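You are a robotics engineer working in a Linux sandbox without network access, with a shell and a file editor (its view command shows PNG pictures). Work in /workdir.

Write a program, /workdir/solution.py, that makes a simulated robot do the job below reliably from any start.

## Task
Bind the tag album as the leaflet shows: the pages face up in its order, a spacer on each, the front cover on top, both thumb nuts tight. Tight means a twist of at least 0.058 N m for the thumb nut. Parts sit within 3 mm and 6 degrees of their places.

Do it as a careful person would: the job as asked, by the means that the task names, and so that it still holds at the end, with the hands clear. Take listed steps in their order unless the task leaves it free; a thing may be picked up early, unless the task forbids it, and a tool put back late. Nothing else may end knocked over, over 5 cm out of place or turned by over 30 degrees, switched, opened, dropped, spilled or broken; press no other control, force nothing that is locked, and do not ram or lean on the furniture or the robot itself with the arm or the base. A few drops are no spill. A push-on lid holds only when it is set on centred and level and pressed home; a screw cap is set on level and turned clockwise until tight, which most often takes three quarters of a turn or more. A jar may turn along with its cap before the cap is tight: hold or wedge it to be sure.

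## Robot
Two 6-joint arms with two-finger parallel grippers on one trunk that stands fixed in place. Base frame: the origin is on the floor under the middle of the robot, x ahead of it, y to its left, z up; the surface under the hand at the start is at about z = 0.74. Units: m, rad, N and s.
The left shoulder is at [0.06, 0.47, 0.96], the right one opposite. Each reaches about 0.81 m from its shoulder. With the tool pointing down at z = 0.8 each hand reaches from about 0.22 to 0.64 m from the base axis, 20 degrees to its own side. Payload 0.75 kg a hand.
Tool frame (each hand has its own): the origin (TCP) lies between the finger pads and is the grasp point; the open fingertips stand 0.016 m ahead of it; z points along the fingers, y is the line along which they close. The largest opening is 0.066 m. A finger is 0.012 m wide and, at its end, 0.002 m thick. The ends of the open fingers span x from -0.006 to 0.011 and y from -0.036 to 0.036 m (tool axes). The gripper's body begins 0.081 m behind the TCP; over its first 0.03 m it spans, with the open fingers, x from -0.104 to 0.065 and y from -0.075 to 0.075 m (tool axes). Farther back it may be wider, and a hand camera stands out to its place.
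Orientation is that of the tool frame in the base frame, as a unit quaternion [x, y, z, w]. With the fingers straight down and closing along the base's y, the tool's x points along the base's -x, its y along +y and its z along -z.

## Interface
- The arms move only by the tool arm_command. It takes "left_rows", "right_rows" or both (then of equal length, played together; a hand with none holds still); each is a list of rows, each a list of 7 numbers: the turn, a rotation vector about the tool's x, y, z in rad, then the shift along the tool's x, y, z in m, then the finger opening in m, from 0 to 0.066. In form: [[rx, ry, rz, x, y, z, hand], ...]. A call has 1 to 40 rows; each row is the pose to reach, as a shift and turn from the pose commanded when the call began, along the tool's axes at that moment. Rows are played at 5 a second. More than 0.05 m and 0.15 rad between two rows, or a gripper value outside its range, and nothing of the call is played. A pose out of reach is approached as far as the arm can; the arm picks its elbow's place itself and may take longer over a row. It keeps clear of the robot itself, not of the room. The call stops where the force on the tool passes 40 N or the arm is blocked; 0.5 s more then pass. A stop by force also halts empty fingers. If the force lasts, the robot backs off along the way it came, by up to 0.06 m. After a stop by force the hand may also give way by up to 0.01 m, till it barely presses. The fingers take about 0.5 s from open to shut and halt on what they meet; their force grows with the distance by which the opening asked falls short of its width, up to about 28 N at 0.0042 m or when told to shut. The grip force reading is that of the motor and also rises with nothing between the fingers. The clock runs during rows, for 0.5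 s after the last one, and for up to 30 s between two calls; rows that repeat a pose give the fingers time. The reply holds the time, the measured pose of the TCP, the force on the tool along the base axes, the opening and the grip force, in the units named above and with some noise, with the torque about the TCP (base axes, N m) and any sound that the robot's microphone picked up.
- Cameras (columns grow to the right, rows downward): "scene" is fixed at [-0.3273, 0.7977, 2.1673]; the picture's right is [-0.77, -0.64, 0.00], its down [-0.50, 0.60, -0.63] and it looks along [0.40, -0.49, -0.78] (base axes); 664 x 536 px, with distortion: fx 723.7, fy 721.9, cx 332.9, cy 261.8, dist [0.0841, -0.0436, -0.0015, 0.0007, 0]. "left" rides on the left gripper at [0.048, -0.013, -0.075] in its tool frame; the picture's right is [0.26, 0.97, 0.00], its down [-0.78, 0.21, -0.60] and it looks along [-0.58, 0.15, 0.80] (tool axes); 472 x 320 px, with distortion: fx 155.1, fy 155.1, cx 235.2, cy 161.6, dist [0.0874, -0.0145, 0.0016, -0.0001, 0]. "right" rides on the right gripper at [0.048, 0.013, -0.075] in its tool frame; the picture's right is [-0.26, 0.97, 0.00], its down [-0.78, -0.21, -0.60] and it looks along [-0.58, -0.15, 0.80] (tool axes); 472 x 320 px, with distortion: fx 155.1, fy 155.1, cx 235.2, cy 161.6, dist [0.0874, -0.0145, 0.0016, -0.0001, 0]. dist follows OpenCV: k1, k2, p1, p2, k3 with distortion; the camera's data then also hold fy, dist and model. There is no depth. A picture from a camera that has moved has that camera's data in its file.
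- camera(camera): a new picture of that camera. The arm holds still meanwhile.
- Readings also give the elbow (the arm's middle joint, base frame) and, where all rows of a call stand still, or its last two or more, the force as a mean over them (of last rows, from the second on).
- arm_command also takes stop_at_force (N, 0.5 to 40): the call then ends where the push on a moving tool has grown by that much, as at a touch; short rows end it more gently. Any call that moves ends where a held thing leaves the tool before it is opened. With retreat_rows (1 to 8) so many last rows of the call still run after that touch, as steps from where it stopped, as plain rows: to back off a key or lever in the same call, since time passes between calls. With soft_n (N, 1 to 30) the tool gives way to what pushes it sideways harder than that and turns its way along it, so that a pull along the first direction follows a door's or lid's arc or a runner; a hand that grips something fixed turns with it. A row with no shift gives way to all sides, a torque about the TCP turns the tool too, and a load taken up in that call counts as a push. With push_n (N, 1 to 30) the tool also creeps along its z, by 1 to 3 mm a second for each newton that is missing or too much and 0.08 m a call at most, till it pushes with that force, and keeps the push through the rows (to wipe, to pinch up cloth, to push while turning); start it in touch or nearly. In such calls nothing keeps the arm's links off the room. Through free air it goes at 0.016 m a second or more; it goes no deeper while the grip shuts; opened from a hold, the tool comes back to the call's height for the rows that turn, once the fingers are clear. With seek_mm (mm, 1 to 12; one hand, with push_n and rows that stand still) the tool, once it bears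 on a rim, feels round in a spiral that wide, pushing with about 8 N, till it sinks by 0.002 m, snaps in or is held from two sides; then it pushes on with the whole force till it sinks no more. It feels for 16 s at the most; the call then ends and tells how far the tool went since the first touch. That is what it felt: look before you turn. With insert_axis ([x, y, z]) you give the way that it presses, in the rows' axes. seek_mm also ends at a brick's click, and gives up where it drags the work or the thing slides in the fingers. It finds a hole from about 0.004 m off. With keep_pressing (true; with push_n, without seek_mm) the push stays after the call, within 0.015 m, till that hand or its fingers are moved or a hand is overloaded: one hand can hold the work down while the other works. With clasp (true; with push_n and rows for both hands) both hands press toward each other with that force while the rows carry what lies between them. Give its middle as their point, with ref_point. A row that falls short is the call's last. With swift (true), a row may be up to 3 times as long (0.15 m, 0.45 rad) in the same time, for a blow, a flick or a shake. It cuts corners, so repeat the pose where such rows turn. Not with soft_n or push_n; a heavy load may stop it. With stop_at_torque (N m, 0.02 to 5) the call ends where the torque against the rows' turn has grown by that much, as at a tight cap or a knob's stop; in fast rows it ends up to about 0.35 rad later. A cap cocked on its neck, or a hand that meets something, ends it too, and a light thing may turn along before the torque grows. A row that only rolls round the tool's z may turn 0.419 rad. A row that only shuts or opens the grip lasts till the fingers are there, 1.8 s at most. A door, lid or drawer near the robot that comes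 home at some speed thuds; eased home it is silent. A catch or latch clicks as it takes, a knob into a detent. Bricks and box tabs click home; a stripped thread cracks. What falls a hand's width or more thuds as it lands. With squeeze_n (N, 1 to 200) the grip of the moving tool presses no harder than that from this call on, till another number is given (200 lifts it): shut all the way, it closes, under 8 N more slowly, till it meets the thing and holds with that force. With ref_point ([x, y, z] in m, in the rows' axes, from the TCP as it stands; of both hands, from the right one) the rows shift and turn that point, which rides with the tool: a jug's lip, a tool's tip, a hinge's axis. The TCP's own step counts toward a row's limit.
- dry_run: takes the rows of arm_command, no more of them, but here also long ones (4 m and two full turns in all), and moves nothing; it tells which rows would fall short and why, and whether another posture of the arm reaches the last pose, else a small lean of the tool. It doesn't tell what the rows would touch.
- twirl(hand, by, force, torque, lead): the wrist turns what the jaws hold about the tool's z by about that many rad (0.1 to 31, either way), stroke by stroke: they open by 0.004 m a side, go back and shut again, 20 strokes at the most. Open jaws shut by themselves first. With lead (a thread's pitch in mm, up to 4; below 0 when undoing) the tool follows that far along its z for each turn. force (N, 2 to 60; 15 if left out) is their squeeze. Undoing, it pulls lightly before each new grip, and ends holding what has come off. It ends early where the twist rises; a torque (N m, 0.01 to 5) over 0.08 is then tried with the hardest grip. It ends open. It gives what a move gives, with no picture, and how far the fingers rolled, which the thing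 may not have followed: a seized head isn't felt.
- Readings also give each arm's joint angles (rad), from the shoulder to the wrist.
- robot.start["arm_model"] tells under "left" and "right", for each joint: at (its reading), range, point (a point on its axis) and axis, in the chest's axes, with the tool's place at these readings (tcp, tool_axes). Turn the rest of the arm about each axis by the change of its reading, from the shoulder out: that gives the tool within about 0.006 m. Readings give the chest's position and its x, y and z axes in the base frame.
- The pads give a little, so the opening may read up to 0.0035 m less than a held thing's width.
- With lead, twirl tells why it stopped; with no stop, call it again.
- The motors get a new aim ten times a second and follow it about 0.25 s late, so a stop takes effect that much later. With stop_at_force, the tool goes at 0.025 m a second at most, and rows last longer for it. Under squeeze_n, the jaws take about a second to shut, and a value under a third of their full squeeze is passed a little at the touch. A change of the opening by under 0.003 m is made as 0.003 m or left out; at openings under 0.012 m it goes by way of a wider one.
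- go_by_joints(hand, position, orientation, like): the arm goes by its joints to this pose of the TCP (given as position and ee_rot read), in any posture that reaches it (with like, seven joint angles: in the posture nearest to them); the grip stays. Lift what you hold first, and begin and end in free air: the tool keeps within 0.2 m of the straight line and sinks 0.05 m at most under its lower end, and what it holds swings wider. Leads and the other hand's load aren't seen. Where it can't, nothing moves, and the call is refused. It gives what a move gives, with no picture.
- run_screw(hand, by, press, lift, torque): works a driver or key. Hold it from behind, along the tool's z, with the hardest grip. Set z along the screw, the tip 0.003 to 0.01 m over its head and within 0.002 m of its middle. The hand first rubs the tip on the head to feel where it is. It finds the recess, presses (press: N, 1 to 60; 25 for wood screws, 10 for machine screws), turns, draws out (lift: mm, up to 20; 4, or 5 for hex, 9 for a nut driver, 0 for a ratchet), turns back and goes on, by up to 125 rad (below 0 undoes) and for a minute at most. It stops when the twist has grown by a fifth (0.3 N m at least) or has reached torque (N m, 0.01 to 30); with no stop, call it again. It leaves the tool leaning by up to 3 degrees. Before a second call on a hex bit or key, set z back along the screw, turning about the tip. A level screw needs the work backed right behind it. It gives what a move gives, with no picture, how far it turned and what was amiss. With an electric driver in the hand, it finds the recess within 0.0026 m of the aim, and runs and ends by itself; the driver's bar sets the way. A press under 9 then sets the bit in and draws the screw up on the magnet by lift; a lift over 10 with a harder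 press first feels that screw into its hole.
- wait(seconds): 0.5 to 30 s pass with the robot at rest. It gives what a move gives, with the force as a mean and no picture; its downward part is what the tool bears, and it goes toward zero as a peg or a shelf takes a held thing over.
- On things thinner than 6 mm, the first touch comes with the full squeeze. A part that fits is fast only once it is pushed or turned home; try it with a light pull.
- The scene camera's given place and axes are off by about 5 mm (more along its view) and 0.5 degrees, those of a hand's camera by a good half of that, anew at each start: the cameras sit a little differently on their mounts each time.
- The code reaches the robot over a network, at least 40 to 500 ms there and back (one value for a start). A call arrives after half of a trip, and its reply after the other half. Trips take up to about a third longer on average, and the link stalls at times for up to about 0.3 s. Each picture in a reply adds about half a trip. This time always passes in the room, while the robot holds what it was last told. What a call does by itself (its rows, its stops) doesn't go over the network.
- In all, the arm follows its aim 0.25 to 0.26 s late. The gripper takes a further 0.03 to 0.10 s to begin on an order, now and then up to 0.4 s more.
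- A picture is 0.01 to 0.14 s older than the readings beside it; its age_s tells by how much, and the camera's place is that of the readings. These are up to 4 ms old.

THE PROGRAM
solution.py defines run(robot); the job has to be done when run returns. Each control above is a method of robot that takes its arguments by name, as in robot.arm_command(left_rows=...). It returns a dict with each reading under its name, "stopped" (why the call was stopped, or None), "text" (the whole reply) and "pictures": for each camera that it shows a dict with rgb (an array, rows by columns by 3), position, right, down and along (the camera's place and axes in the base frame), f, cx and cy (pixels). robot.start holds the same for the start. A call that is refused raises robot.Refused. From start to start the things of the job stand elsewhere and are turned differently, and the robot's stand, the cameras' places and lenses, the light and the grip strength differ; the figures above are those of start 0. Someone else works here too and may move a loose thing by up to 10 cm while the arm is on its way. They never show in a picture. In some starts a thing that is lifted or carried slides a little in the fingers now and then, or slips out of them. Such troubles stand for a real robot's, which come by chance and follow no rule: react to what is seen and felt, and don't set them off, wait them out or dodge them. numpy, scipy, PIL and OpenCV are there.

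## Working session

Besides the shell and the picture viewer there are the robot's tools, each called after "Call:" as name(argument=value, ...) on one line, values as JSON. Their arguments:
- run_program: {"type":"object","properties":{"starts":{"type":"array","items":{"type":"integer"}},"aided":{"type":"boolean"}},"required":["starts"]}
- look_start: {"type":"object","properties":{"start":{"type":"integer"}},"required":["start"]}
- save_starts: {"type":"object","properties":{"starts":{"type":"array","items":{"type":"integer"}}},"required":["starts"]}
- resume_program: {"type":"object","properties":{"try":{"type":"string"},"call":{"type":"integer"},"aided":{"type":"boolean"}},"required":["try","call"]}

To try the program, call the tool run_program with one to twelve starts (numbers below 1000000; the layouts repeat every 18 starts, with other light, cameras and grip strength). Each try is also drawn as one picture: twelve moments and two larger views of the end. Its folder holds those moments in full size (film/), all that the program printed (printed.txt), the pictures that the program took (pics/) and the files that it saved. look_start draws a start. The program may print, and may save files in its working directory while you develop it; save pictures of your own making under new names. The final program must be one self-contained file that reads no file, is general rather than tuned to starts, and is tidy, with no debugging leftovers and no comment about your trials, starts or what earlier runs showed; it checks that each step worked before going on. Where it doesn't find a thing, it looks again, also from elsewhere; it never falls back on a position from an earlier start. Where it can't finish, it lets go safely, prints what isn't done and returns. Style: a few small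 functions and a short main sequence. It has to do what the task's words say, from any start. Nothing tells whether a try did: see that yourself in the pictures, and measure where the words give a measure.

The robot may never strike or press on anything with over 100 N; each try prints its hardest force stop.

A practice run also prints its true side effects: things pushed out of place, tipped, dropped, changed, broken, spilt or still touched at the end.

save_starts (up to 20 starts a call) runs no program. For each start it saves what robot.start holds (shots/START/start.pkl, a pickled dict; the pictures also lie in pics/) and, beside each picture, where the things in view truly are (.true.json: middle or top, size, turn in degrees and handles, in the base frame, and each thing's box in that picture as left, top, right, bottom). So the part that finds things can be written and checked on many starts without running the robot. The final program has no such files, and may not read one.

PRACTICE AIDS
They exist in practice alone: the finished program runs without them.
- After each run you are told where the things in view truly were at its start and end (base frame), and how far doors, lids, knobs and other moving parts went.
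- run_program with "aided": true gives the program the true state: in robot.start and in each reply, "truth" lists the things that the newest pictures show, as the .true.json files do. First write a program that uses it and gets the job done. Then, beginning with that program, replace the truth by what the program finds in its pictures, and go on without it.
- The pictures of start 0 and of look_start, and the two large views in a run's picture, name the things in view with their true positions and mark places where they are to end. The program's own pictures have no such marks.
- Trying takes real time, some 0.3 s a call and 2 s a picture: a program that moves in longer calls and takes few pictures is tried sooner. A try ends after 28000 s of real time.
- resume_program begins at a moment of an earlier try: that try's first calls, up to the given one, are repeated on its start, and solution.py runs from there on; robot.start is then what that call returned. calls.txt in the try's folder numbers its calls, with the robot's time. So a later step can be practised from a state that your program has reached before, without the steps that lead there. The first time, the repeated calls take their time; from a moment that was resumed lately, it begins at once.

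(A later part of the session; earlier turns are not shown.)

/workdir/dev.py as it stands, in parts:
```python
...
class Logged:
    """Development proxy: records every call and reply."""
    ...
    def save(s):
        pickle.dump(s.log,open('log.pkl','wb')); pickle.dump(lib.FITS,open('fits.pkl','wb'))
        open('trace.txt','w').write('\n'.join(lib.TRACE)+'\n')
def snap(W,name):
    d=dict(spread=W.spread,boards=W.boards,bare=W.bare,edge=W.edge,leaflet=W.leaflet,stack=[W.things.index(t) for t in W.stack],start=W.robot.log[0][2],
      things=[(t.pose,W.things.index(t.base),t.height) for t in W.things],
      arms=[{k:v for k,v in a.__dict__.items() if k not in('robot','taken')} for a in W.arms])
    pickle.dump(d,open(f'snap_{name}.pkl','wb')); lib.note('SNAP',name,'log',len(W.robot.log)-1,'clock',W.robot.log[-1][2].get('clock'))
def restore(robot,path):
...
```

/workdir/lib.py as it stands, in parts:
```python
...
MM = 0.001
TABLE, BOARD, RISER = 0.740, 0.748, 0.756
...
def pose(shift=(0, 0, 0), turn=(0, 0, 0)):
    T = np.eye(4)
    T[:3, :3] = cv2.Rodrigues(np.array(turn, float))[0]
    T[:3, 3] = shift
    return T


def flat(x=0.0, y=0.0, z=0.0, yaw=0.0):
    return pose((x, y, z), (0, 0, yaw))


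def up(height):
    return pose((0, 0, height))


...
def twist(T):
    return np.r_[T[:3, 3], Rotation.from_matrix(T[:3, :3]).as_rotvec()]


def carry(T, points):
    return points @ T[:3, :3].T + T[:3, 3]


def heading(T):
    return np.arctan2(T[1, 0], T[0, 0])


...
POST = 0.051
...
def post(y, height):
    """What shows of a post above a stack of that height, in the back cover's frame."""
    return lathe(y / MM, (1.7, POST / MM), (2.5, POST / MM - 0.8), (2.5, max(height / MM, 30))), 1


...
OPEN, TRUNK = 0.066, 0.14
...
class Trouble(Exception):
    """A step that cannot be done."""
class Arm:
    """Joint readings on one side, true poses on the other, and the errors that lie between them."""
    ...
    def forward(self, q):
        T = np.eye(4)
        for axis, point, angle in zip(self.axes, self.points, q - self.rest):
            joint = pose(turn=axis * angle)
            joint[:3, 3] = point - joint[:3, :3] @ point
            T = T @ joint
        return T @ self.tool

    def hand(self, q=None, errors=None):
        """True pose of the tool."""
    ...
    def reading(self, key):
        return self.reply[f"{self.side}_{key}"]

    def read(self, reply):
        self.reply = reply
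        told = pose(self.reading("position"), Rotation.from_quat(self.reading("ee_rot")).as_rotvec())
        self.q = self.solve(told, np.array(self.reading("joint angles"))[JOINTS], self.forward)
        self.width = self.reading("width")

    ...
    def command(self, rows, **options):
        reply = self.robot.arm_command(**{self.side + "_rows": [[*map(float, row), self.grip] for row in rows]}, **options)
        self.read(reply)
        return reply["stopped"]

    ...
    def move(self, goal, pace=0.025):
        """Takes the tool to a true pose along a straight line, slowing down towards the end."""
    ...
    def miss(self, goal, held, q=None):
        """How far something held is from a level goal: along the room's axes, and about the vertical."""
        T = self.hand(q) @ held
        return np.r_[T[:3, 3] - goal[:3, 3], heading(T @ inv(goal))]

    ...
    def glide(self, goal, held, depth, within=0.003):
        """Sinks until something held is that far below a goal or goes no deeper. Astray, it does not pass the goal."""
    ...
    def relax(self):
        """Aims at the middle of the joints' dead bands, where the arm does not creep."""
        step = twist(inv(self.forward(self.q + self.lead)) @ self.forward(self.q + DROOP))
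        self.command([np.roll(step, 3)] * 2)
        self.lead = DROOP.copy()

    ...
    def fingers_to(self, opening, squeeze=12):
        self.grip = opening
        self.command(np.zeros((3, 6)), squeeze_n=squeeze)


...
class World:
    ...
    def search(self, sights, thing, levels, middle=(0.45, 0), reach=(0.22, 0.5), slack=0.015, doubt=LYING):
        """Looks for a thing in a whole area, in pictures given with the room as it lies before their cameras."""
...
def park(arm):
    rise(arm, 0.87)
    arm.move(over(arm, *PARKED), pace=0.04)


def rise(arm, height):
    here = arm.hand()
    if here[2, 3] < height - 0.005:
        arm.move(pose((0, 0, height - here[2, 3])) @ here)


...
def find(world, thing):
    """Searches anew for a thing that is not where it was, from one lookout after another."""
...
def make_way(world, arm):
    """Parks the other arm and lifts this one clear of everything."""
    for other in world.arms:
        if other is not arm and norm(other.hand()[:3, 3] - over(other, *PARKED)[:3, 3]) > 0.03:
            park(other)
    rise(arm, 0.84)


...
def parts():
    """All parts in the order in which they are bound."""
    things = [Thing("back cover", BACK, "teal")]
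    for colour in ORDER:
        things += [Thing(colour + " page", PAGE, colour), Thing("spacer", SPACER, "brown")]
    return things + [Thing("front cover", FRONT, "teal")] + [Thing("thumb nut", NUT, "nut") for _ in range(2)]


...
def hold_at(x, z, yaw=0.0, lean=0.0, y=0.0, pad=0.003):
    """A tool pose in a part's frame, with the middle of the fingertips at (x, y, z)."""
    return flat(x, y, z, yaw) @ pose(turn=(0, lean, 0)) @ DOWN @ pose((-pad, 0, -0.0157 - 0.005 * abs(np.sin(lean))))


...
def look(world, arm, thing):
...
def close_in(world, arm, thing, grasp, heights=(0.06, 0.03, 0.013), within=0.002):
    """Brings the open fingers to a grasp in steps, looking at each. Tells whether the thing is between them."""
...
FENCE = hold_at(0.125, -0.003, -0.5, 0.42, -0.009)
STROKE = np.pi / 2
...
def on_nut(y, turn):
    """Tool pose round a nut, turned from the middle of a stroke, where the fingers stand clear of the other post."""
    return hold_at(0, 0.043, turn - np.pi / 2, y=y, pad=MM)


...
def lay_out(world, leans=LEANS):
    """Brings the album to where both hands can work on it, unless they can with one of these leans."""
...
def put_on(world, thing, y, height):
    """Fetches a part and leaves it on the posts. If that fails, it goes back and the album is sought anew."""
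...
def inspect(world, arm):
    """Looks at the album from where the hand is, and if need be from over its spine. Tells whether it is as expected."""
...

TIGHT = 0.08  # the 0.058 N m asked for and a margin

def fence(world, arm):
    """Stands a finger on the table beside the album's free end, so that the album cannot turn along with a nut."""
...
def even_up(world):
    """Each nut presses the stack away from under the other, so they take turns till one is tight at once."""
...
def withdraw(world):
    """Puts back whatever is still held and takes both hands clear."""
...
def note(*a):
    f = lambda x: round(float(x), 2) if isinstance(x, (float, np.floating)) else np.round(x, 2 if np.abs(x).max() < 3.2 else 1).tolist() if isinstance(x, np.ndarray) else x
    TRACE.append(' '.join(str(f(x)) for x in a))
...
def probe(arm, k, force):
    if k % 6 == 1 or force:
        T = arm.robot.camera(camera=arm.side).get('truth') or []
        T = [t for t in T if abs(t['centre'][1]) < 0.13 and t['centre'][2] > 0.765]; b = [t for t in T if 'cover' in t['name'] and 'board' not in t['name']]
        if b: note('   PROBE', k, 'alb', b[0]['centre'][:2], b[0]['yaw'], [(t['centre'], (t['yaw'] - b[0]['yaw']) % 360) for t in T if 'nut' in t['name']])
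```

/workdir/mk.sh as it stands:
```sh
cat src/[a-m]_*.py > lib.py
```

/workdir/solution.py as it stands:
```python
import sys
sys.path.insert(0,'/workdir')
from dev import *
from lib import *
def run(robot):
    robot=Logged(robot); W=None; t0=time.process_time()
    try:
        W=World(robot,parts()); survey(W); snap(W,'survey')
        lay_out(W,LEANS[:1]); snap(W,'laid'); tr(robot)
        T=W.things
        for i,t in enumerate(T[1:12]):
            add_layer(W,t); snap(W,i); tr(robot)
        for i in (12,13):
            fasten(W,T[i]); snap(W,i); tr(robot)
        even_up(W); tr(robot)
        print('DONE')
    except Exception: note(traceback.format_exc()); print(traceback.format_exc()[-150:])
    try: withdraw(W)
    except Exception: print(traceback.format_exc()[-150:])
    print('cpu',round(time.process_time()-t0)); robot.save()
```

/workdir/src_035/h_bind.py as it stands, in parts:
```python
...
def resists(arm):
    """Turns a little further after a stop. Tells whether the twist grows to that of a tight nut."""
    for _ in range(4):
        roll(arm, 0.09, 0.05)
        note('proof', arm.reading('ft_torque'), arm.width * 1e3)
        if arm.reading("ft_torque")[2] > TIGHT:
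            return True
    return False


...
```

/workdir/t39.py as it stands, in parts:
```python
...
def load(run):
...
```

```bash
cd /workdir; cat src/m_dbg.py | head -40; for s in 229 302 330 303; do grep "SNAP 13" runs/048_start$s/trace.txt; tail -1 runs/048_start$s/calls.txt | cut -c1-100; done
cat > exp1.py <<'EOF'
import sys,os,glob
sys.path.insert(0,'/workdir')
from dev import *
from lib import *
import lib
def measure(W,y):
    robot,album,helper,arm=W.robot,W.album,W.helper,W.worker
    inspect(W,arm); fence(W,helper); arm.grip=0.027
    close_in(W,arm,album,on_nut(y,-0.3),(0.06,0.022)); arm.relax()
    def yaw():
        T=[t for t in robot.camera(camera='right')['truth'] if t['name']=='thumb nut']; p=carry(album.pose,np.array([0,y,0]))
        return min(T,key=lambda t:norm(np.subtract(t['centre'][:2],p[:2])))['yaw']
    def step(a):
        arm.command([(0,0,a/2,0,0,0),(0,0,a,0,0,0)]+[(0,0,a,0,0,0)]*3)
        return '%.0f:%.3f'%(np.degrees(arm.q[5]),arm.reading('ft_torque')[2])
    print('y',y,'free',[step(0.04) for _ in range(4)],yaw())
    arm.fingers_to(0.0,200); print(' shut',round(arm.width*1e3,1),yaw(),arm.reading('ft_torque')[2])
    out=[]
    for _ in range(12):
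        out.append(step(0.04)+'/%d'%yaw())
        if abs(arm.reading('ft_torque')[2])>0.25: break
    print(' ',' '.join(out))
    arm.fingers_to(0.027); rise(arm,0.86)
    helper.move(pose(carry(flat(yaw=heading(album.pose)), np.array([0.02, -0.008, 0.02]))) @ helper.hand()); park(helper)
def run(robot):
    now=robot.start; robot=Logged(robot); S=os.getcwd().split('start')[-1].split('_')[0]
    W=restore(robot,f'/workdir/runs/048_start{S}/snap_13.pkl')
    for a in W.arms: a.read(now)
    try:
        even_up(W); print([l for l in lib.TRACE if l.startswith('tighten')])
        y=float([l for l in lib.TRACE if l.startswith('tighten')][-1].split()[1]); y=0.017*np.sign(y)
        measure(W,-y); measure(W,y)
    except Exception: print(traceback.format_exc()[-400:])
    robot.save()
EOF
cp exp1.py solution.py
```

```text
TRACE = []
def note(*a):
    f = lambda x: round(float(x), 2) if isinstance(x, (float, np.floating)) else np.round(x, 2 if np.abs(x).max() < 3.2 else 1).tolist() if isinstance(x, np.ndarray) else x
    TRACE.append(' '.join(str(f(x)) for x in a))
def dbg(tag, world, view):
    if world is not None:
        l = world.last
        note('  see', tag, np.array(world.score), l and l[0] and l[0][3], l and l[0] and twist(inv(l[1]) @ l[0][0]) * 1e3)
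    FITS.append((tag, view.shot['rgb'], getattr(view, 'last', None), len(TRACE)))
FITS = []
def probe(arm, k, force):
    if k % 6 == 1 or force:
        T = arm.robot.camera(camera=arm.side).get('truth') or []
        T = [t for t in T if abs(t['centre'][1]) < 0.13 and t['centre'][2] > 0.765]; b = [t for t in T if 'cover' in t['name'] and 'board' not in t['name']]
        if b: note('   PROBE', k, 'alb', b[0]['centre'][:2], b[0]['yaw'], [(t['centre'], (t['yaw'] - b[0]['yaw']) % 360) for t in T if 'nut' in t['name']])
SNAP 13 log 934 clock 1610.4
980 1686.6 s arm_command
SNAP 13 log 957 clock 1725.2
1153 2050.4 s arm_command
SNAP 13 log 955 clock 1696.6
1128 1982.6 s arm_command
SNAP 13 log 1030 clock 1756.8
1176 1992.3 s arm_command
```

Call:
resume_program(try="048_start302", call=957, aided=true)

```text
start 302: the program ran to its end; ended at 2066 s after 229 calls; force stops 0; side effects: none; picture: runs/049_start302/film.png
truly, at the start (base frame, m): back cover middle [0.486, 0.064, 0.767], turned -108.0 degrees; album page middle [0.528, 0.343, 0.76], turned -87.0 degrees; spine spacer middle [0.336, 0.202, 0.758], turned -87.0 degrees; album page middle [0.345, -0.283, 0.76], turned -84.0 degrees; spine spacer middle [0.436, 0.208, 0.758], turned -87.0 degrees; album page middle [0.329, 0.332, 0.76], turned -87.0 degrees; spine spacer middle [0.536, 0.214, 0.758], turned -87.0 degrees; album page middle [0.445, -0.273, 0.76], turned -84.0 degrees; spine spacer middle [0.332, -0.154, 0.758], turned -84.0 degrees; album page middle [0.429, 0.338, 0.76], turned -87.0 degrees; spine spacer middle [0.431, -0.143, 0.758], turned -84.0 degrees; front cover middle [0.544, -0.262, 0.757], turned -84.0 degrees; thumb nut middle [0.527, -0.15,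 0.755], turned -73.0 degrees; thumb nut middle [0.558, -0.135, 0.755], turned 96.0 degrees; cover board middle [0.441, -0.238, 0.748], turned -84.0 degrees; page board middle [0.431, 0.303, 0.748], turned -87.0 degrees
truly, at the end (base frame, m): album page middle [0.327, 0.019, 0.746], turned 62.0 degrees; album page middle [0.327, 0.019, 0.761], turned 62.0 degrees; album page middle [0.327, 0.019, 0.769], turned 62.0 degrees; front cover middle [0.327, 0.019, 0.781], turned 61.0 degrees; thumb nut middle [0.316, -0.039, 0.79], turned 173.0 degrees; thumb nut middle [0.286, -0.023, 0.79], turned 43.0 degrees; page board middle [0.431, 0.303, 0.748], turned -87.0 degrees; cover board middle [0.441, -0.238, 0.748], turned -84.0 degrees; tea towel middle [0.626, 0.567, 0.761], its own corners [[0.507, 0.638, 0.747], [0.507, 0.482, 0.759], [0.743, 0.496, 0.747], [0.743, 0.637, 0.747]], 32% lying open; linen tray middle [0.625, 0.565, 0.76], turned -90.0 degrees; leaflet middle [0.743, -0.059, 0.873], turned -93.0 degrees
['tighten -0.02 4', 'tighten 0.02 1']
y -0.017 free ['94:-0.030', '96:-0.030', '98:-0.020', '101:0.000'] -159.0
 shut 16.4 -159.0 -0.03
  103:0.060/-162 105:0.100/-163 107:0.060/-164 110:0.080/-165 112:0.110/-166 114:0.130/-167 117:0.040/-169 119:0.050/-172 121:0.030/-174 124:0.020/-176 126:0.050/-179 128:0.030/179
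y 0.017 free ['102:-0.040', '104:-0.040', '107:0.040', '108:0.050'] 64.0
 shut 16.0 64.0 0.03
  111:0.050/62 113:0.020/60 115:0.100/58 118:0.140/56 120:0.110/55 122:0.120/53 125:0.070/51 127:0.110/50 129:0.090/48 131:0.090/46 134:0.150/45 136:0.140/42
```

Call:
resume_program(try="048_start229", call=934, aided=true)

```text
start 229: the program ran to its end; ended at 1847 s after 171 calls; force stops 0; side effects: none; picture: runs/050_start229/film.png
truly, at the start (base frame, m): back cover middle [0.488, -0.025, 0.767], turned 173.0 degrees; album page middle [0.526, 0.291, 0.76], turned -91.0 degrees; spine spacer middle [0.323, 0.166, 0.758], turned -91.0 degrees; album page middle [0.325, -0.33, 0.76], turned -90.0 degrees; spine spacer middle [0.423, 0.163, 0.758], turned -91.0 degrees; album page middle [0.326, 0.296, 0.76], turned -91.0 degrees; spine spacer middle [0.523, 0.161, 0.758], turned -91.0 degrees; album page middle [0.425, -0.33, 0.76], turned -90.0 degrees; spine spacer middle [0.325, -0.2, 0.758], turned -90.0 degrees; album page middle [0.426, 0.293, 0.76], turned -91.0 degrees; spine spacer middle [0.425, -0.2, 0.758], turned -90.0 degrees; front cover middle [0.525, -0.33, 0.757], turned -90.0 degrees; thumb nut middle [0.516, -0.191, 0.755], turned 89.0 degrees; thumb nut middle [0.552, -0.205, 0.755], turned 90.0 degrees; page board middle [0.425, 0.258, 0.748], turned -91.0 degrees; cover board middle [0.425, -0.295, 0.748], turned -90.0 degrees
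truly, at the end (base frame, m): back cover middle [0.329, 0.059, 0.767], turned 71.0 degrees; album page middle [0.329, 0.059, 0.746], turned 71.0 degrees; album page middle [0.328, 0.059, 0.754], turned 71.0 degrees; album page middle [0.329, 0.058, 0.761], turned 71.0 degrees; album page middle [0.328, 0.059, 0.769], turned 71.0 degrees; album page middle [0.328, 0.059, 0.776], turned 71.0 degrees; front cover middle [0.328, 0.059, 0.781], turned 71.0 degrees; thumb nut middle [0.294, 0.011, 0.79], turned -70.0 degrees; thumb nut middle [0.326, 0.0, 0.79], turned 94.0 degrees; page board middle [0.426, 0.261, 0.748], turned -92.0 degrees; cover board middle [0.425, -0.295, 0.748], turned -90.0 degrees; tea towel middle [0.625, 0.517, 0.761], its own corners [[0.507, 0.588, 0.747], [0.507, 0.432, 0.759], [0.743, 0.446, 0.747], [0.742, 0.587, 0.747]], 32% lying open; linen tray middle [0.625, 0.515, 0.76], turned -90.0 degrees; leaflet middle [0.751, 0.07, 0.873], turned -98.0 degrees
['tighten -0.02 1']
y 0.017 free ['101:-0.030', '103:0.020', '105:-0.010', '107:-0.030'] -44.0
 shut 16.9 -44.0 0.01
  110:0.010/-46 112:-0.010/-48 115:0.050/-51 116:0.030/-52 119:0.030/-55 121:0.030/-57 123:0.060/-59 125:0.010/-61 128:0.040/-64 131:0.120/-66 133:0.080/-68 135:0.090/-70
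y -0.017 free ['100:0.010', '102:0.010', '104:0.040', '107:0.020'] 113.0
 shut 16.6 112.0 0.03
  109:0.040/110 111:0.070/108 114:0.060/106 116:0.090/106 118:0.150/105 120:0.140/103 123:0.070/101 125:0.120/99 127:0.080/97 129:0.080/95 132:0.100/92 134:0.080/90
```

```bash
cd /workdir; cat > t65.py <<'EOF'
import pickle,sys,numpy as np
from lib import *
for run in sys.argv[1:]:
    L=pickle.load(open(f'runs/{run}/log.pkl','rb'))
    class R: start=L[0][2]
    a=Arm(R,'right',np.zeros(21)); out=[]; cmd=None
    for n,k,c in L[1:]:
        if n!='arm_command' or 'right_rows' not in k: continue
        rows=np.array(k['right_rows']); a.read(c)
        if len(rows)==5 and abs(rows[-1,2]-0.04)<1e-9:
            if cmd is None: cmd=q0
            cmd+=0.04; out.append('%.1f(%.2f)'%((cmd-a.q[5])*1e3,c['right_ft_torque'][2])); txt=c['text']
        elif len(rows)==3 and cmd is not None and rows[0,6]==0: out.append('shut %.1f'%((cmd-a.q[5])*1e3))
        elif cmd is not None: print(run,' '.join(out)); out=[]; cmd=None
        q0=a.q[5]
print(txt)
EOF
python3 t65.py 049_start302 050_start229 2>&1 | tail -30
```

```text
049_start302 7.1(-0.03) 3.5(-0.03) 5.7(-0.02) 6.0(0.00) shut 6.1 6.0(0.06) 7.6(0.10) 9.7(0.06) 9.2(0.08) 11.1(0.11) 11.6(0.13) 7.3(0.04) 3.2(0.05) 6.1(0.03) 7.0(0.02) 9.9(0.05) 1.8(0.03)
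049_start302 -0.9(-0.04) 5.0(-0.04) 1.3(0.04) 9.5(0.05) shut 0.7 9.8(0.05) 9.3(0.02) 14.1(0.10) 7.4(0.14) 11.6(0.11) 6.7(0.12) 6.7(0.07) 7.7(0.11) 13.2(0.09) 10.4(0.09) 12.0(0.15) 9.2(0.14)
050_start229 0.5(-0.03) 4.7(0.02) 6.5(-0.01) 5.7(-0.03) shut -2.6 4.7(0.01) 1.4(-0.01) 1.0(0.05) 12.0(0.03) 2.8(0.03) 6.8(0.03) 8.6(0.06) 10.8(0.01) 4.6(0.04) 2.7(0.12) 5.8(0.08) 7.4(0.09)
050_start229 5.1(0.01) 11.4(0.01) 10.7(0.04) 9.9(0.02) shut 5.5 3.4(0.04) 7.8(0.07) 11.0(0.06) 11.6(0.09) 16.2(0.15) 19.6(0.14) 12.4(0.07) 10.9(0.12) 16.7(0.08) 18.4(0.08) 15.7(0.10) 13.4(0.08)
clock: 1834.8
left_position: [0.3513, 0.1129, 0.7579]
left_ee_rot: [-0.366, 0.907, -0.092, -0.186]
left_wrist_force: [0.2, -0.7, 0.3]
left_mean force: [0.56, -0.63, -0.35]
left_ft_torque: [0.03, 0.01, 0.01]
left_width: 0.0661
left_grasp_force: 0.1
left_joint angles: [0.71, 0.707, 0.0, 1.635, 0.552, 0.888, 1.103]
left_elbow: [0.2419, 0.314, 1.15]
right_position: [0.3119, -0.0072, 0.8013]
right_ee_rot: [0.574, 0.819, 0.01, 0.025]
right_wrist_force: [1.6, 4.0, 0.3]
right_mean force: [0.96, 3.06, 0.82]
right_ft_torque: [-0.16, -0.02, 0.08]
right_width: 0.0162
right_grasp_force: 28.0
right_joint angles: [1.093, 0.784, 0.0, 1.234, -0.058, 1.112, 2.339]
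right_elbow: [0.1771, -0.2449, 1.13]
right joints allow a turn about the tool's z of: [0.698, -5.411]
chest position: [-0.0002, 0.0, 0.9601]
chest axes: [[1.0, 0.0, 0.0], [0.0, 1.0, 0.0], [0.0, 0.0, 1.0]]
```

```bash
cd /workdir; cat > t66.py <<'EOF'
import pickle,sys,numpy as np
for run in sys.argv[1:]:
    L=pickle.load(open(f'runs/{run}/log.pkl','rb')); out=[]
    for i,(n,k,c) in enumerate(L):
        if n!='camera': continue
        T=c['truth']; b=[t for t in T if t['name']=='front cover']; N=sorted([t for t in T if 'nut' in t['name']],key=lambda t:t['centre'][0])
        if b: out.append(f"{i}:{b[0]['centre'][0]*1e3:.0f},{b[0]['centre'][1]*1e3:.0f},{b[0]['yaw']:.0f}["+'/'.join('%d'%((t['yaw']-b[0]['yaw'])%360) for t in N)+f"]{L[i-1][2]['right_ft_torque'][2]:.2f}")
    print(run,' '.join(out))
EOF
python3 t66.py 049_start302 050_start229 2>&1 | tail; ls t4*.py t3*.py >/dev/null; grep -l "ft_torque" t*.py
```

```text
049_start302 2:319,24,80[5/263]-0.02 6:319,24,80[5/263]-0.03 18:319,24,80[5/263]0.01 20:319,24,80[5/263]0.06 30:319,24,80[5/263]-0.01 37:322,23,75[6/225]-0.01 42:322,23,75[6/181]0.00 47:322,24,75[6/138]-0.02 53:319,25,76[6/129]-0.08 59:319,25,76[6/129]0.00 63:319,25,76[6/129]0.01 74:319,25,76[6/129]-0.03 76:319,25,76[6/129]-0.03 86:319,25,76[6/129]-0.03 93:322,22,73[355/128]-0.04 99:322,22,73[355/128]-0.01 103:322,22,73[355/128]-0.02 114:322,22,73[355/128]-0.02 116:322,22,73[355/128]0.02 126:322,22,73[355/128]0.00 132:322,22,73[355/128]0.00 134:322,21,72[356/129]-0.03 136:324,21,70[356/128]0.06 138:326,21,68[356/129]0.10 140:326,21,68[356/128]0.06 142:326,22,67[356/128]0.08 144:326,22,67[356/127]0.11 146:326,22,67[356/126]0.13 148:326,22,67[356/124]0.04 150:326,22,67[356/121]0.05 152:326,22,68[355/118]0.03 154:326,22,68[355/116]0.02 156:326,22,68[355/113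]0.05 158:326,22,68[355/111]0.03 165:325,22,68[356/111]-0.02 169:325,22,68[356/111]-0.05 180:325,22,68[356/111]0.01 182:325,22,68[356/111]0.05 192:325,22,68[356/111]-0.05 198:325,22,68[356/111]0.05 200:324,21,68[356/111]0.03 202:325,19,66[356/111]0.05 204:327,18,64[356/111]0.02 206:328,16,62[356/111]0.10 208:328,17,61[355/111]0.14 210:328,17,61[354/111]0.11 212:328,16,61[352/111]0.12 214:328,17,61[350/111]0.07 216:328,17,60[350/111]0.11 218:328,17,60[348/111]0.09 220:328,18,60[346/111]0.09 222:328,18,60[345/111]0.15 224:328,18,60[342/111]0.14
050_start229 2:303,36,78[239/65]0.00 6:303,36,78[239/65]0.01 17:303,36,78[239/65]-0.03 19:303,36,78[239/65]0.02 29:303,36,78[239/65]-0.07 36:303,35,78[238/39]-0.01 42:303,35,78[238/39]-0.02 46:303,35,78[238/39]0.01 57:303,35,78[238/39]0.05 59:303,35,78[238/39]-0.01 68:303,35,78[238/39]-0.01 74:303,35,78[238/39]-0.03 76:302,34,77[239/39]0.01 78:304,33,75[239/39]0.01 80:306,32,73[239/39]-0.01 82:306,32,72[237/39]0.05 84:306,31,72[236/39]0.03 86:306,31,72[233/39]0.03 88:306,31,72[231/39]0.03 90:306,31,72[229/39]0.06 92:306,31,72[227/39]0.01 94:306,31,72[224/39]0.04 96:306,31,72[222/39]0.12 98:306,31,72[220/39]0.08 100:306,31,72[218/39]0.09 107:314,45,74[218/39]-0.04 111:314,45,74[218/39]0.02 123:314,45,74[218/39]-0.01 125:314,45,74[218/39]-0.01 134:314,45,74[218/39]-0.03 140:314,45,74[218/39]0.02 142:313,44,73[219/39]0.03 144:317,44,71[218/39]0.04 146:319,44,69[218/39]0.07 148:319,44,68[218/38]0.06 150:319,44,68[218/38]0.09 152:319,44,67[218/38]0.15 154:319,44,67[218/36]0.14 156:319,44,67[218/34]0.07 158:319,44,67[218/32]0.12 160:319,44,67[218/30]0.08 162:319,44,67[219/28]0.08 164:319,44,67[219/25]0.10 166:319,44,67[219/23]0.08
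t35.py
t43.py
t65.py
t66.py
```

```bash
cd /workdir; python3 - <<'EOF'
import pickle,numpy as np
L=pickle.load(open('runs/048_start229/log.pkl','rb'))
for i in range(905,935):
    n,k,c=L[i]
    if n=='arm_command':
        r=np.array(k.get('right_rows') or k['left_rows']); print(i,'R' if 'right_rows' in k else 'L',len(r),r[-1,[2,6]].round(3),c['stopped'] and c['stopped'][:20],c['right_ft_torque'][2],c['right_width'],end=' | ')
EOF
cat > exp2.py <<'EOF'
import sys
sys.path.insert(0,'/workdir')
from dev import *
def run(robot):
    robot=Logged(robot)
    def go(angles,g,**k): return robot.arm_command(right_rows=[[0,0,float(a),0,0,0,g] for a in angles],**k)
    def state():
        T=robot.camera(camera='right')['truth']; b=[t for t in T if t['name']=='front cover'][0]; N=sorted([t for t in T if 'nut' in t['name']],key=lambda t:t['centre'][0])
        return '%d['%b['yaw']+'/'.join('%d'%((t['yaw']-b['yaw'])%360) for t in N)+']'
    for s in range(9):
        go(np.linspace(0,-np.pi/2,6),0.027); r=go([0,0,0],0.0,squeeze_n=200); out=[state()]
        for i in range(6):
            t=[go(np.linspace(0,np.pi/12,4)[1:],0.0)]+[go([0],0.0) for _ in range(3)]
            out.append(' '.join('%.0f'%(100*x['right_ft_torque'][2]) for x in t)+' '+state())
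            for x in t:
                for l in x['text'].split('\n'):
                    if not l.startswith(('left','right','clock','chest')): out.append(l[:80])
        print(s,r['right_width'],' | '.join(out)); go([0,0,0],0.027)
    robot.save()
EOF
cp exp2.py solution.py
```

```text
905 R 16 [1.571 0.   ] None 0.0 0.0164 | 906 R 3 [0.    0.027] None -0.01 0.0274 | 907 R 5 [-1.578  0.027] None 0.01 0.0274 | 908 R 3 [0. 0.] None 0.02 0.0164 | 909 R 16 [1.571 0.   ] None 0.01 0.0164 | 910 R 3 [0.    0.027] None 0.01 0.0274 | 911 R 5 [-1.568  0.027] None -0.03 0.0274 | 912 R 3 [0. 0.] None -0.06 0.0164 | 913 R 16 [1.571 0.   ] None 0.07 0.0164 | 914 R 3 [0.    0.027] None 0.01 0.0274 | 916 R 5 [-1.568  0.027] None 0.0 0.0274 | 917 R 3 [0. 0.] None -0.05 0.0164 | 918 R 16 [1.571 0.   ] None 0.04 0.0164 | 919 R 3 [0.    0.027] None 0.06 0.0274 | 920 R 5 [-1.57   0.027] None -0.06 0.0274 | 921 R 3 [0. 0.] None -0.04 0.0166 | 922 R 16 [1.571 0.   ] stopped in row 12 (r -0.08 0.0167 | 923 R 7 [0.3 0. ] None 0.06 0.0167 | 924 R 3 [0.    0.027] None -0.02 0.0268 | 925 R 4 [-1.013  0.027] None -0.04 0.0268 | 926 R 3 [0. 0.] None 0.01 0.0162 | 927 R 16 [1.571 0.   ] stopped in row 7 (ri -0.01 0.0164 | 928 R 7 [0.3 0. ] stopped in row 7 (ri -0.12 0.0164 | 929 R 3 [0.    0.027] None -0.05 0.0274 | 931 R 9 [0.007 0.027] None 0.01 0.0274 | 932 L 7 [0.009 0.066] None -0.01 0.0274 | 933 L 10 [0.001 0.066] None 0.02 0.0274 | 934 L 14 [0.887 0.066] None 0.0 0.0274 | 
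```

Call:
resume_program(try="048_start229", call=906, aided=true)

```text
start 229: the program ran to its end; ended at 1790 s after 306 calls; force stops 0; side effects: none; picture: runs/051_start229/film.png
truly, at the start (base frame, m): back cover middle [0.488, -0.025, 0.767], turned 173.0 degrees; album page middle [0.526, 0.291, 0.76], turned -91.0 degrees; spine spacer middle [0.323, 0.166, 0.758], turned -91.0 degrees; album page middle [0.325, -0.33, 0.76], turned -90.0 degrees; spine spacer middle [0.423, 0.163, 0.758], turned -91.0 degrees; album page middle [0.326, 0.296, 0.76], turned -91.0 degrees; spine spacer middle [0.523, 0.161, 0.758], turned -91.0 degrees; album page middle [0.425, -0.33, 0.76], turned -90.0 degrees; spine spacer middle [0.325, -0.2, 0.758], turned -90.0 degrees; album page middle [0.426, 0.293, 0.76], turned -91.0 degrees; spine spacer middle [0.425, -0.2, 0.758], turned -90.0 degrees; front cover middle [0.525, -0.33, 0.757], turned -90.0 degrees; thumb nut middle [0.516, -0.191, 0.755], turned 89.0 degrees; thumb nut middle [0.552, -0.205, 0.755], turned 90.0 degrees; page board middle [0.425, 0.258, 0.748], turned -91.0 degrees; cover board middle [0.425, -0.295, 0.748], turned -90.0 degrees
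truly, at the end (base frame, m): back cover middle [0.287, 0.014, 0.767], turned 69.0 degrees; album page middle [0.287, 0.013, 0.746], turned 69.0 degrees; spine spacer middle [0.266, -0.04, 0.748], turned -111.0 degrees; album page middle [0.286, 0.014, 0.754], turned 69.0 degrees; spine spacer middle [0.265, -0.04, 0.763], turned -111.0 degrees; album page middle [0.286, 0.013, 0.761], turned 69.0 degrees; spine spacer middle [0.266, -0.04, 0.77], turned -111.0 degrees; album page middle [0.286, 0.014, 0.769], turned 69.0 degrees; album page middle [0.286, 0.014, 0.776], turned 69.0 degrees; front cover middle [0.286, 0.014, 0.781], turned 69.0 degrees; thumb nut middle [0.25, -0.033, 0.79], turned -117.0 degrees; thumb nut middle [0.282, -0.046, 0.79], turned 134.0 degrees; page board middle [0.425, 0.258, 0.748], turned -91.0 degrees; cover board middle [0.425, -0.295, 0.748], turned -90.0 degrees; leaflet middle [0.751, 0.07, 0.873], turned -98.0 degrees
0 0.0162 77[211/65] | 0 1 0 2 77[196/65] | 5 6 3 0 77[180/65] | 1 -2 -2 -2 77[165/65] | 5 0 2 2 77[150/65] | 2 2 2 4 77[135/65] | 2 4 -1 3 77[120/65]
1 0.0164 77[121/65] | 3 4 1 -1 77[106/65] | 3 1 -1 0 77[90/65] | -2 4 1 2 77[76/65] | 2 -1 2 0 77[61/65] | 4 2 3 1 76[48/65] | 5 0 0 1 76[33/65]
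2 0.0166 76[33/66] | 6 0 4 2 76[19/65] | 0 1 -4 0 76[4/65] | 5 1 0 4 76[348/65] | 6 0 5 2 76[334/65] | 3 1 4 3 76[320/65] | 5 0 0 1 76[305/65]
3 0.0166 76[305/65] | 2 4 1 4 75[296/65] | 6 0 6 2 75[281/65] | 3 5 2 1 75[265/65] | 9 -1 3 -1 75[251/65] | 5 7 1 2 75[235/65] | 8 3 6 4 75[220/65]
4 0.0167 76[220/65] | 7 5 1 4 75[208/65] | 12 8 9 6 75[193/65] | 12 1 2 2 75[178/65] | 15 10 10 8 74[174/65] | 11 4 7 6 73[174/65] | 19 16 14 15 72[173/64]
5 0.0167 76[174/65] | 13 14 8 11 73[174/65] | 12 9 6 5 72[174/65] | 21 19 13 10 71[173/65] | 2 -2 4 3 70[174/65] | -1 0 1 -2 67[174/66] | stopped in row 3 (right hand): the held thing left the tool; the commanded pose  | 0 3 1 1 67[174/66]
6 0.0 69[174/65] | 8 7 2 8 69[174/65] | 8 7 4 8 69[174/65] | 4 4 8 1 69[174/65] | 1 5 4 1 69[174/65] | -4 -5 -3 -2 69[174/65] | 5 6 3 3 69[174/65]
7 0.0 69[174/65] | -1 -2 -1 -4 69[174/65] | 0 -3 0 -1 69[174/65] | 0 1 2 0 69[174/65] | 5 -1 1 3 69[174/65] | 1 0 -2 -2 69[174/65] | -1 0 0 -4 69[174/65]
8 0.0 69[174/65] | -2 1 1 2 69[174/65] | 0 0 -4 -2 69[174/65] | 5 6 4 7 69[174/65] | 3 1 0 2 69[174/65] | -1 -2 -2 1 69[174/65] | 6 3 8 6 69[174/65]
```

```bash
cd /workdir; cat > t67.py <<'EOF'
import pickle,glob,numpy as np
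from scipy.spatial.transform import Rotation
for f in sorted(glob.glob('runs/04[678]_*/log.pkl')):
    F,B,S,G=[],[],[],[]
    for n,k,c in pickle.load(open(f,'rb')):
        if n!='arm_command' or 'right_rows' not in k: continue
        r=np.array(k['right_rows']); t=-Rotation.from_quat(c['right_ee_rot']).as_matrix()[:,2]@c['right_ft_torque']
        if 'stop_at_torque' in k: (S if c['stopped'] else F).append(t); G.append(c['right_grasp_force'])
        elif r[-1,2]<-1.4 and abs(r[-1,6]-0.027)<1e-9 and len(r)<7: B.append(t)
    if F: print(f[5:17],'fwd %.3f sd %.3f back %.3f sd %.3f stop %.2f grip %.0f'%(np.median(F),np.std(F),np.mean(B),np.std(B),np.mean(S),np.median(G)))
EOF
python3 t67.py 2>&1 | tail -36
```

```text
046_start117 fwd 0.053 sd 0.034 back -0.012 sd 0.031 stop -0.04 grip 21
046_start216 fwd 0.020 sd 0.023 back -0.018 sd 0.025 stop -0.05 grip 27
046_start217 fwd 0.039 sd 0.027 back -0.004 sd 0.028 stop -0.07 grip 32
046_start218 fwd 0.020 sd 0.029 back -0.016 sd 0.026 stop -0.03 grip 33
046_start221 fwd 0.006 sd 0.025 back -0.010 sd 0.026 stop -0.08 grip 26
046_start223 fwd 0.014 sd 0.024 back 0.006 sd 0.025 stop -0.04 grip 26
046_start224 fwd 0.027 sd 0.029 back -0.002 sd 0.024 stop -0.05 grip 24
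046_start226 fwd 0.036 sd 0.029 back -0.010 sd 0.021 stop -0.06 grip 23
046_start231 fwd 0.023 sd 0.029 back -0.002 sd 0.025 stop -0.03 grip 33
046_start232 fwd 0.025 sd 0.027 back -0.005 sd 0.026 stop -0.08 grip 33
046_start233 fwd 0.018 sd 0.029 back -0.009 sd 0.024 stop -0.04 grip 32
047_start219 fwd 0.030 sd 0.025 back -0.024 sd 0.024 stop -0.06 grip 33
047_start220 fwd 0.026 sd 0.028 back -0.004 sd 0.027 stop -0.02 grip 33
047_start227 fwd 0.013 sd 0.036 back 0.003 sd 0.030 stop -0.07 grip 33
047_start229 fwd 0.035 sd 0.029 back -0.009 sd 0.027 stop -0.08 grip 28
047_start230 fwd 0.030 sd 0.030 back -0.008 sd 0.026 stop -0.08 grip 27
047_start240 fwd 0.032 sd 0.026 back -0.000 sd 0.025 stop -0.02 grip 25
047_start312 fwd 0.033 sd 0.025 back -0.000 sd 0.024 stop -0.04 grip 33
047_start330 fwd 0.024 sd 0.028 back -0.007 sd 0.027 stop -0.06 grip 24
047_start348 fwd 0.031 sd 0.026 back -0.008 sd 0.027 stop -0.04 grip 22
048_start225 fwd 0.012 sd 0.032 back -0.002 sd 0.032 stop -0.07 grip 33
048_start229 fwd 0.023 sd 0.026 back -0.006 sd 0.026 stop -0.07 grip 28
048_start301 fwd 0.031 sd 0.026 back -0.001 sd 0.028 stop -0.10 grip 33
048_start302 fwd 0.021 sd 0.030 back -0.030 sd 0.033 stop -0.09 grip 29
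048_start303 fwd 0.026 sd 0.023 back -0.006 sd 0.021 stop -0.06 grip 23
048_start304 fwd 0.034 sd 0.025 back -0.017 sd 0.023 stop -0.08 grip 33
048_start305 fwd 0.017 sd 0.027 back -0.008 sd 0.029 stop -0.06 grip 33
048_start306 fwd 0.026 sd 0.024 back -0.007 sd 0.022 stop -0.04 grip 25
048_start307 fwd 0.004 sd 0.028 back 0.008 sd 0.021 stop -0.06 grip 33
048_start309 fwd 0.026 sd 0.029 back -0.004 sd 0.028 stop -0.01 grip 33
048_start330 fwd 0.030 sd 0.030 back -0.009 sd 0.027 stop -0.05 grip 24
```

```bash
cd /workdir; cp -r src src_048; python3 - <<'EOF'
s=open('src/h_bind.py').read()
a=s.index('TIGHT = 0.08'); 
s=s[:a]+'''TIGHT = 0.11  # the 0.058 N m asked for, the wrist's own friction and a margin


def fence(world, arm):
    """Stands a finger on the table beside the album's free end, so that the album cannot turn along with a nut."""
    album = world.album
    make_way(world, arm)
    arm.grip = OPEN
    arm.move(album.pose @ hold_at(0.075, 0.075, -0.5, 0.25))
    if not look(world, arm, album):
        return False
    for height in (0.06, 0.014):
        arm.move(up(height) @ album.pose @ FENCE)
    arm.glide(album.pose, inv(FENCE), MM)
    arm.relax()
    note('fence', arm.miss(album.pose, inv(FENCE)) * 1e3)
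    return arm.miss(album.pose, inv(FENCE))[2] < BOARD - TABLE + 0.004


def on_flats(arm):
    return 0.0145 < arm.width < 0.02


def stroke(arm, twists):
    """Turns the gripped nut on, in short steps where it resists, and notes its twist after each."""
    angle = 0.0
    while angle < STROKE and on_flats(arm) and np.mean(twists[-4:]) < TIGHT:
        step = 0.11 if twists[-1] > 0.6 * TIGHT else min(0.4, STROKE + 0.03 - angle)
        arm.command([(0, 0, step * share, 0, 0, 0) for share in (0.5, 1)])
        twists.append(-arm.forward(arm.q)[:3, 2] @ arm.reading("ft_torque"))
        angle += step
    return angle


def screw_down(world, y):
    """Turns a nut stroke by stroke. Gives the angle that the fingers have turned if it has become tight."""
    arm, start = world.worker, world.album.pose @ on_nut(y, STROKE / 2)
    twists, angle = [0.0] * 4, 0.0
    for _ in range(45):
        back = twist(inv(arm.hand()) @ start)
        arm.command([(0, 0, back[5] * share, *0.4 * back[:3]) for share in np.linspace(0, 1, 6)])
        arm.fingers_to(0.0, 200)
        if not angle and MM < arm.width < 0.007:
            world.bare.insert(0, y)
        n = len(twists); w = arm.width
        angle += stroke(arm, twists)
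        note('stroke', round(np.degrees(angle)), back[:3] * 1e3, w * 1e3, arm.width * 1e3, np.array(twists[n:] + [0]))
        tight, lost = np.mean(twists[-4:]) >= TIGHT, not on_flats(arm)
        arm.fingers_to(0.027); probe(arm, 0, max(twists[n:] + [0]) > 0.085 or tight or lost or angle < 2)
        if tight or lost:
            return angle if tight else None
    return None


def tighten(world, y):
    """One hand keeps the album from turning while the other screws down the nut on a post."""
    album, helper, worker, angle = world.album, world.helper, world.worker, None
    if not inspect(world, worker):
        find(world, album)
    lay_out(world)
    if fence(world, helper):
        worker.grip = 0.027
        if close_in(world, worker, album, on_nut(y, -STROKE / 2), (0.06, 0.022)):
            worker.relax(); probe(worker, 0, True)
            angle = screw_down(world, y)
        rise(worker, 0.86)
        for shift in ((0.002, -0.012, 0.004), (0.02, 0, 0.02)):
            helper.move(pose(carry(flat(yaw=heading(album.pose)), np.array(shift))) @ helper.hand())
    park(helper)
    note('tighten', y, angle)
    return angle


def fasten(world, nut):
    y = world.bare[0]
    for _ in range(5):
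        if y in world.bare:
            put_on(world, nut, y, POST + 0.007)
            world.bare.remove(y)
        if tighten(world, y):
            return
    raise Trouble("a thumb nut is not tight")


def even_up(world):
    """Each nut presses the stack away from under the other, so they take turns till both are tight at once."""
    y, firm = -0.017, 0
    for _ in range(8):
        angle = tighten(world, y)
        if angle:
            y, firm = -y, firm + 1 if angle < STROKE else 0
        if firm == 2:
            return
    raise Trouble("the thumb nuts do not stay tight")
'''
open('src/h_bind.py','w').write(s)
EOF
sh mk.sh; cat > exp3.py <<'EOF'
import sys,os,glob
sys.path.insert(0,'/workdir')
from dev import *
from lib import *
import lib
def run(robot):
    now=robot.start; robot=Logged(robot); S=os.getcwd().split('start')[-1].split('_')[0]
    W=restore(robot,sorted(glob.glob(f'/workdir/runs/04[678]_start{S}/snap_10.pkl'))[-1])
    for a in W.arms: a.read(now)
    try:
        for i in (12,13): fasten(W,W.things[i]); snap(W,i)
        even_up(W); print('DONE')
    except Exception: print(traceback.format_exc()[-400:])
    withdraw(W); robot.save()
EOF
cp exp3.py solution.py
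cat > t68.py <<'EOF'
"""twist readings and true nut angles while tightening"""
import glob,re,sys
for f in sorted(sum((glob.glob(f'runs/{r}*/trace.txt') for r in sys.argv[1:]),[])):
    print(f[5:17]); out=[]; last=''
    for l in open(f).read().split('\n'):
        if l.startswith('stroke'):
            t=eval(l[l.rindex('['):])[:-1]; w=l[l.index(']')+1:l.rindex('[')].split()
            last='%s(%s)%s'%(l.split()[1],' '.join('%.0f'%(100*x) for x in t),'' if 14.5<float(w[1])<20 else 'LOST')
        if 'PROBE' in l:
            z=sorted(zip(re.findall(r'\(\[([\d.]+),',l),re.findall(r'\], ([\d.]+)\)',l))); m=re.search(r'alb \[([\d.]+), (-?[\d.]+)\] (-?[\d.]+)',l)
            out.append(last+' <%.0f,%.0f,%.0f '%(1e3*float(m[1]),1e3*float(m[2]),float(m[3]))+'/'.join(str(round(float(a))) for _,a in z)+'>'); last=''
        if l.startswith('tighten'): print('  ',l[8:13],out[0] if len(out)>3 else '',' '.join(out[-3:])); out=[]
        if l.startswith(('site','find')): print('  ',l)
EOF
for r in 046_start117 048_start301 047_start348; do grep "SNAP 10" runs/$r/trace.txt; done
```

```text
SNAP 10 log 542 clock None
SNAP 10 log 582 clock None
SNAP 10 log 685 clock None
```

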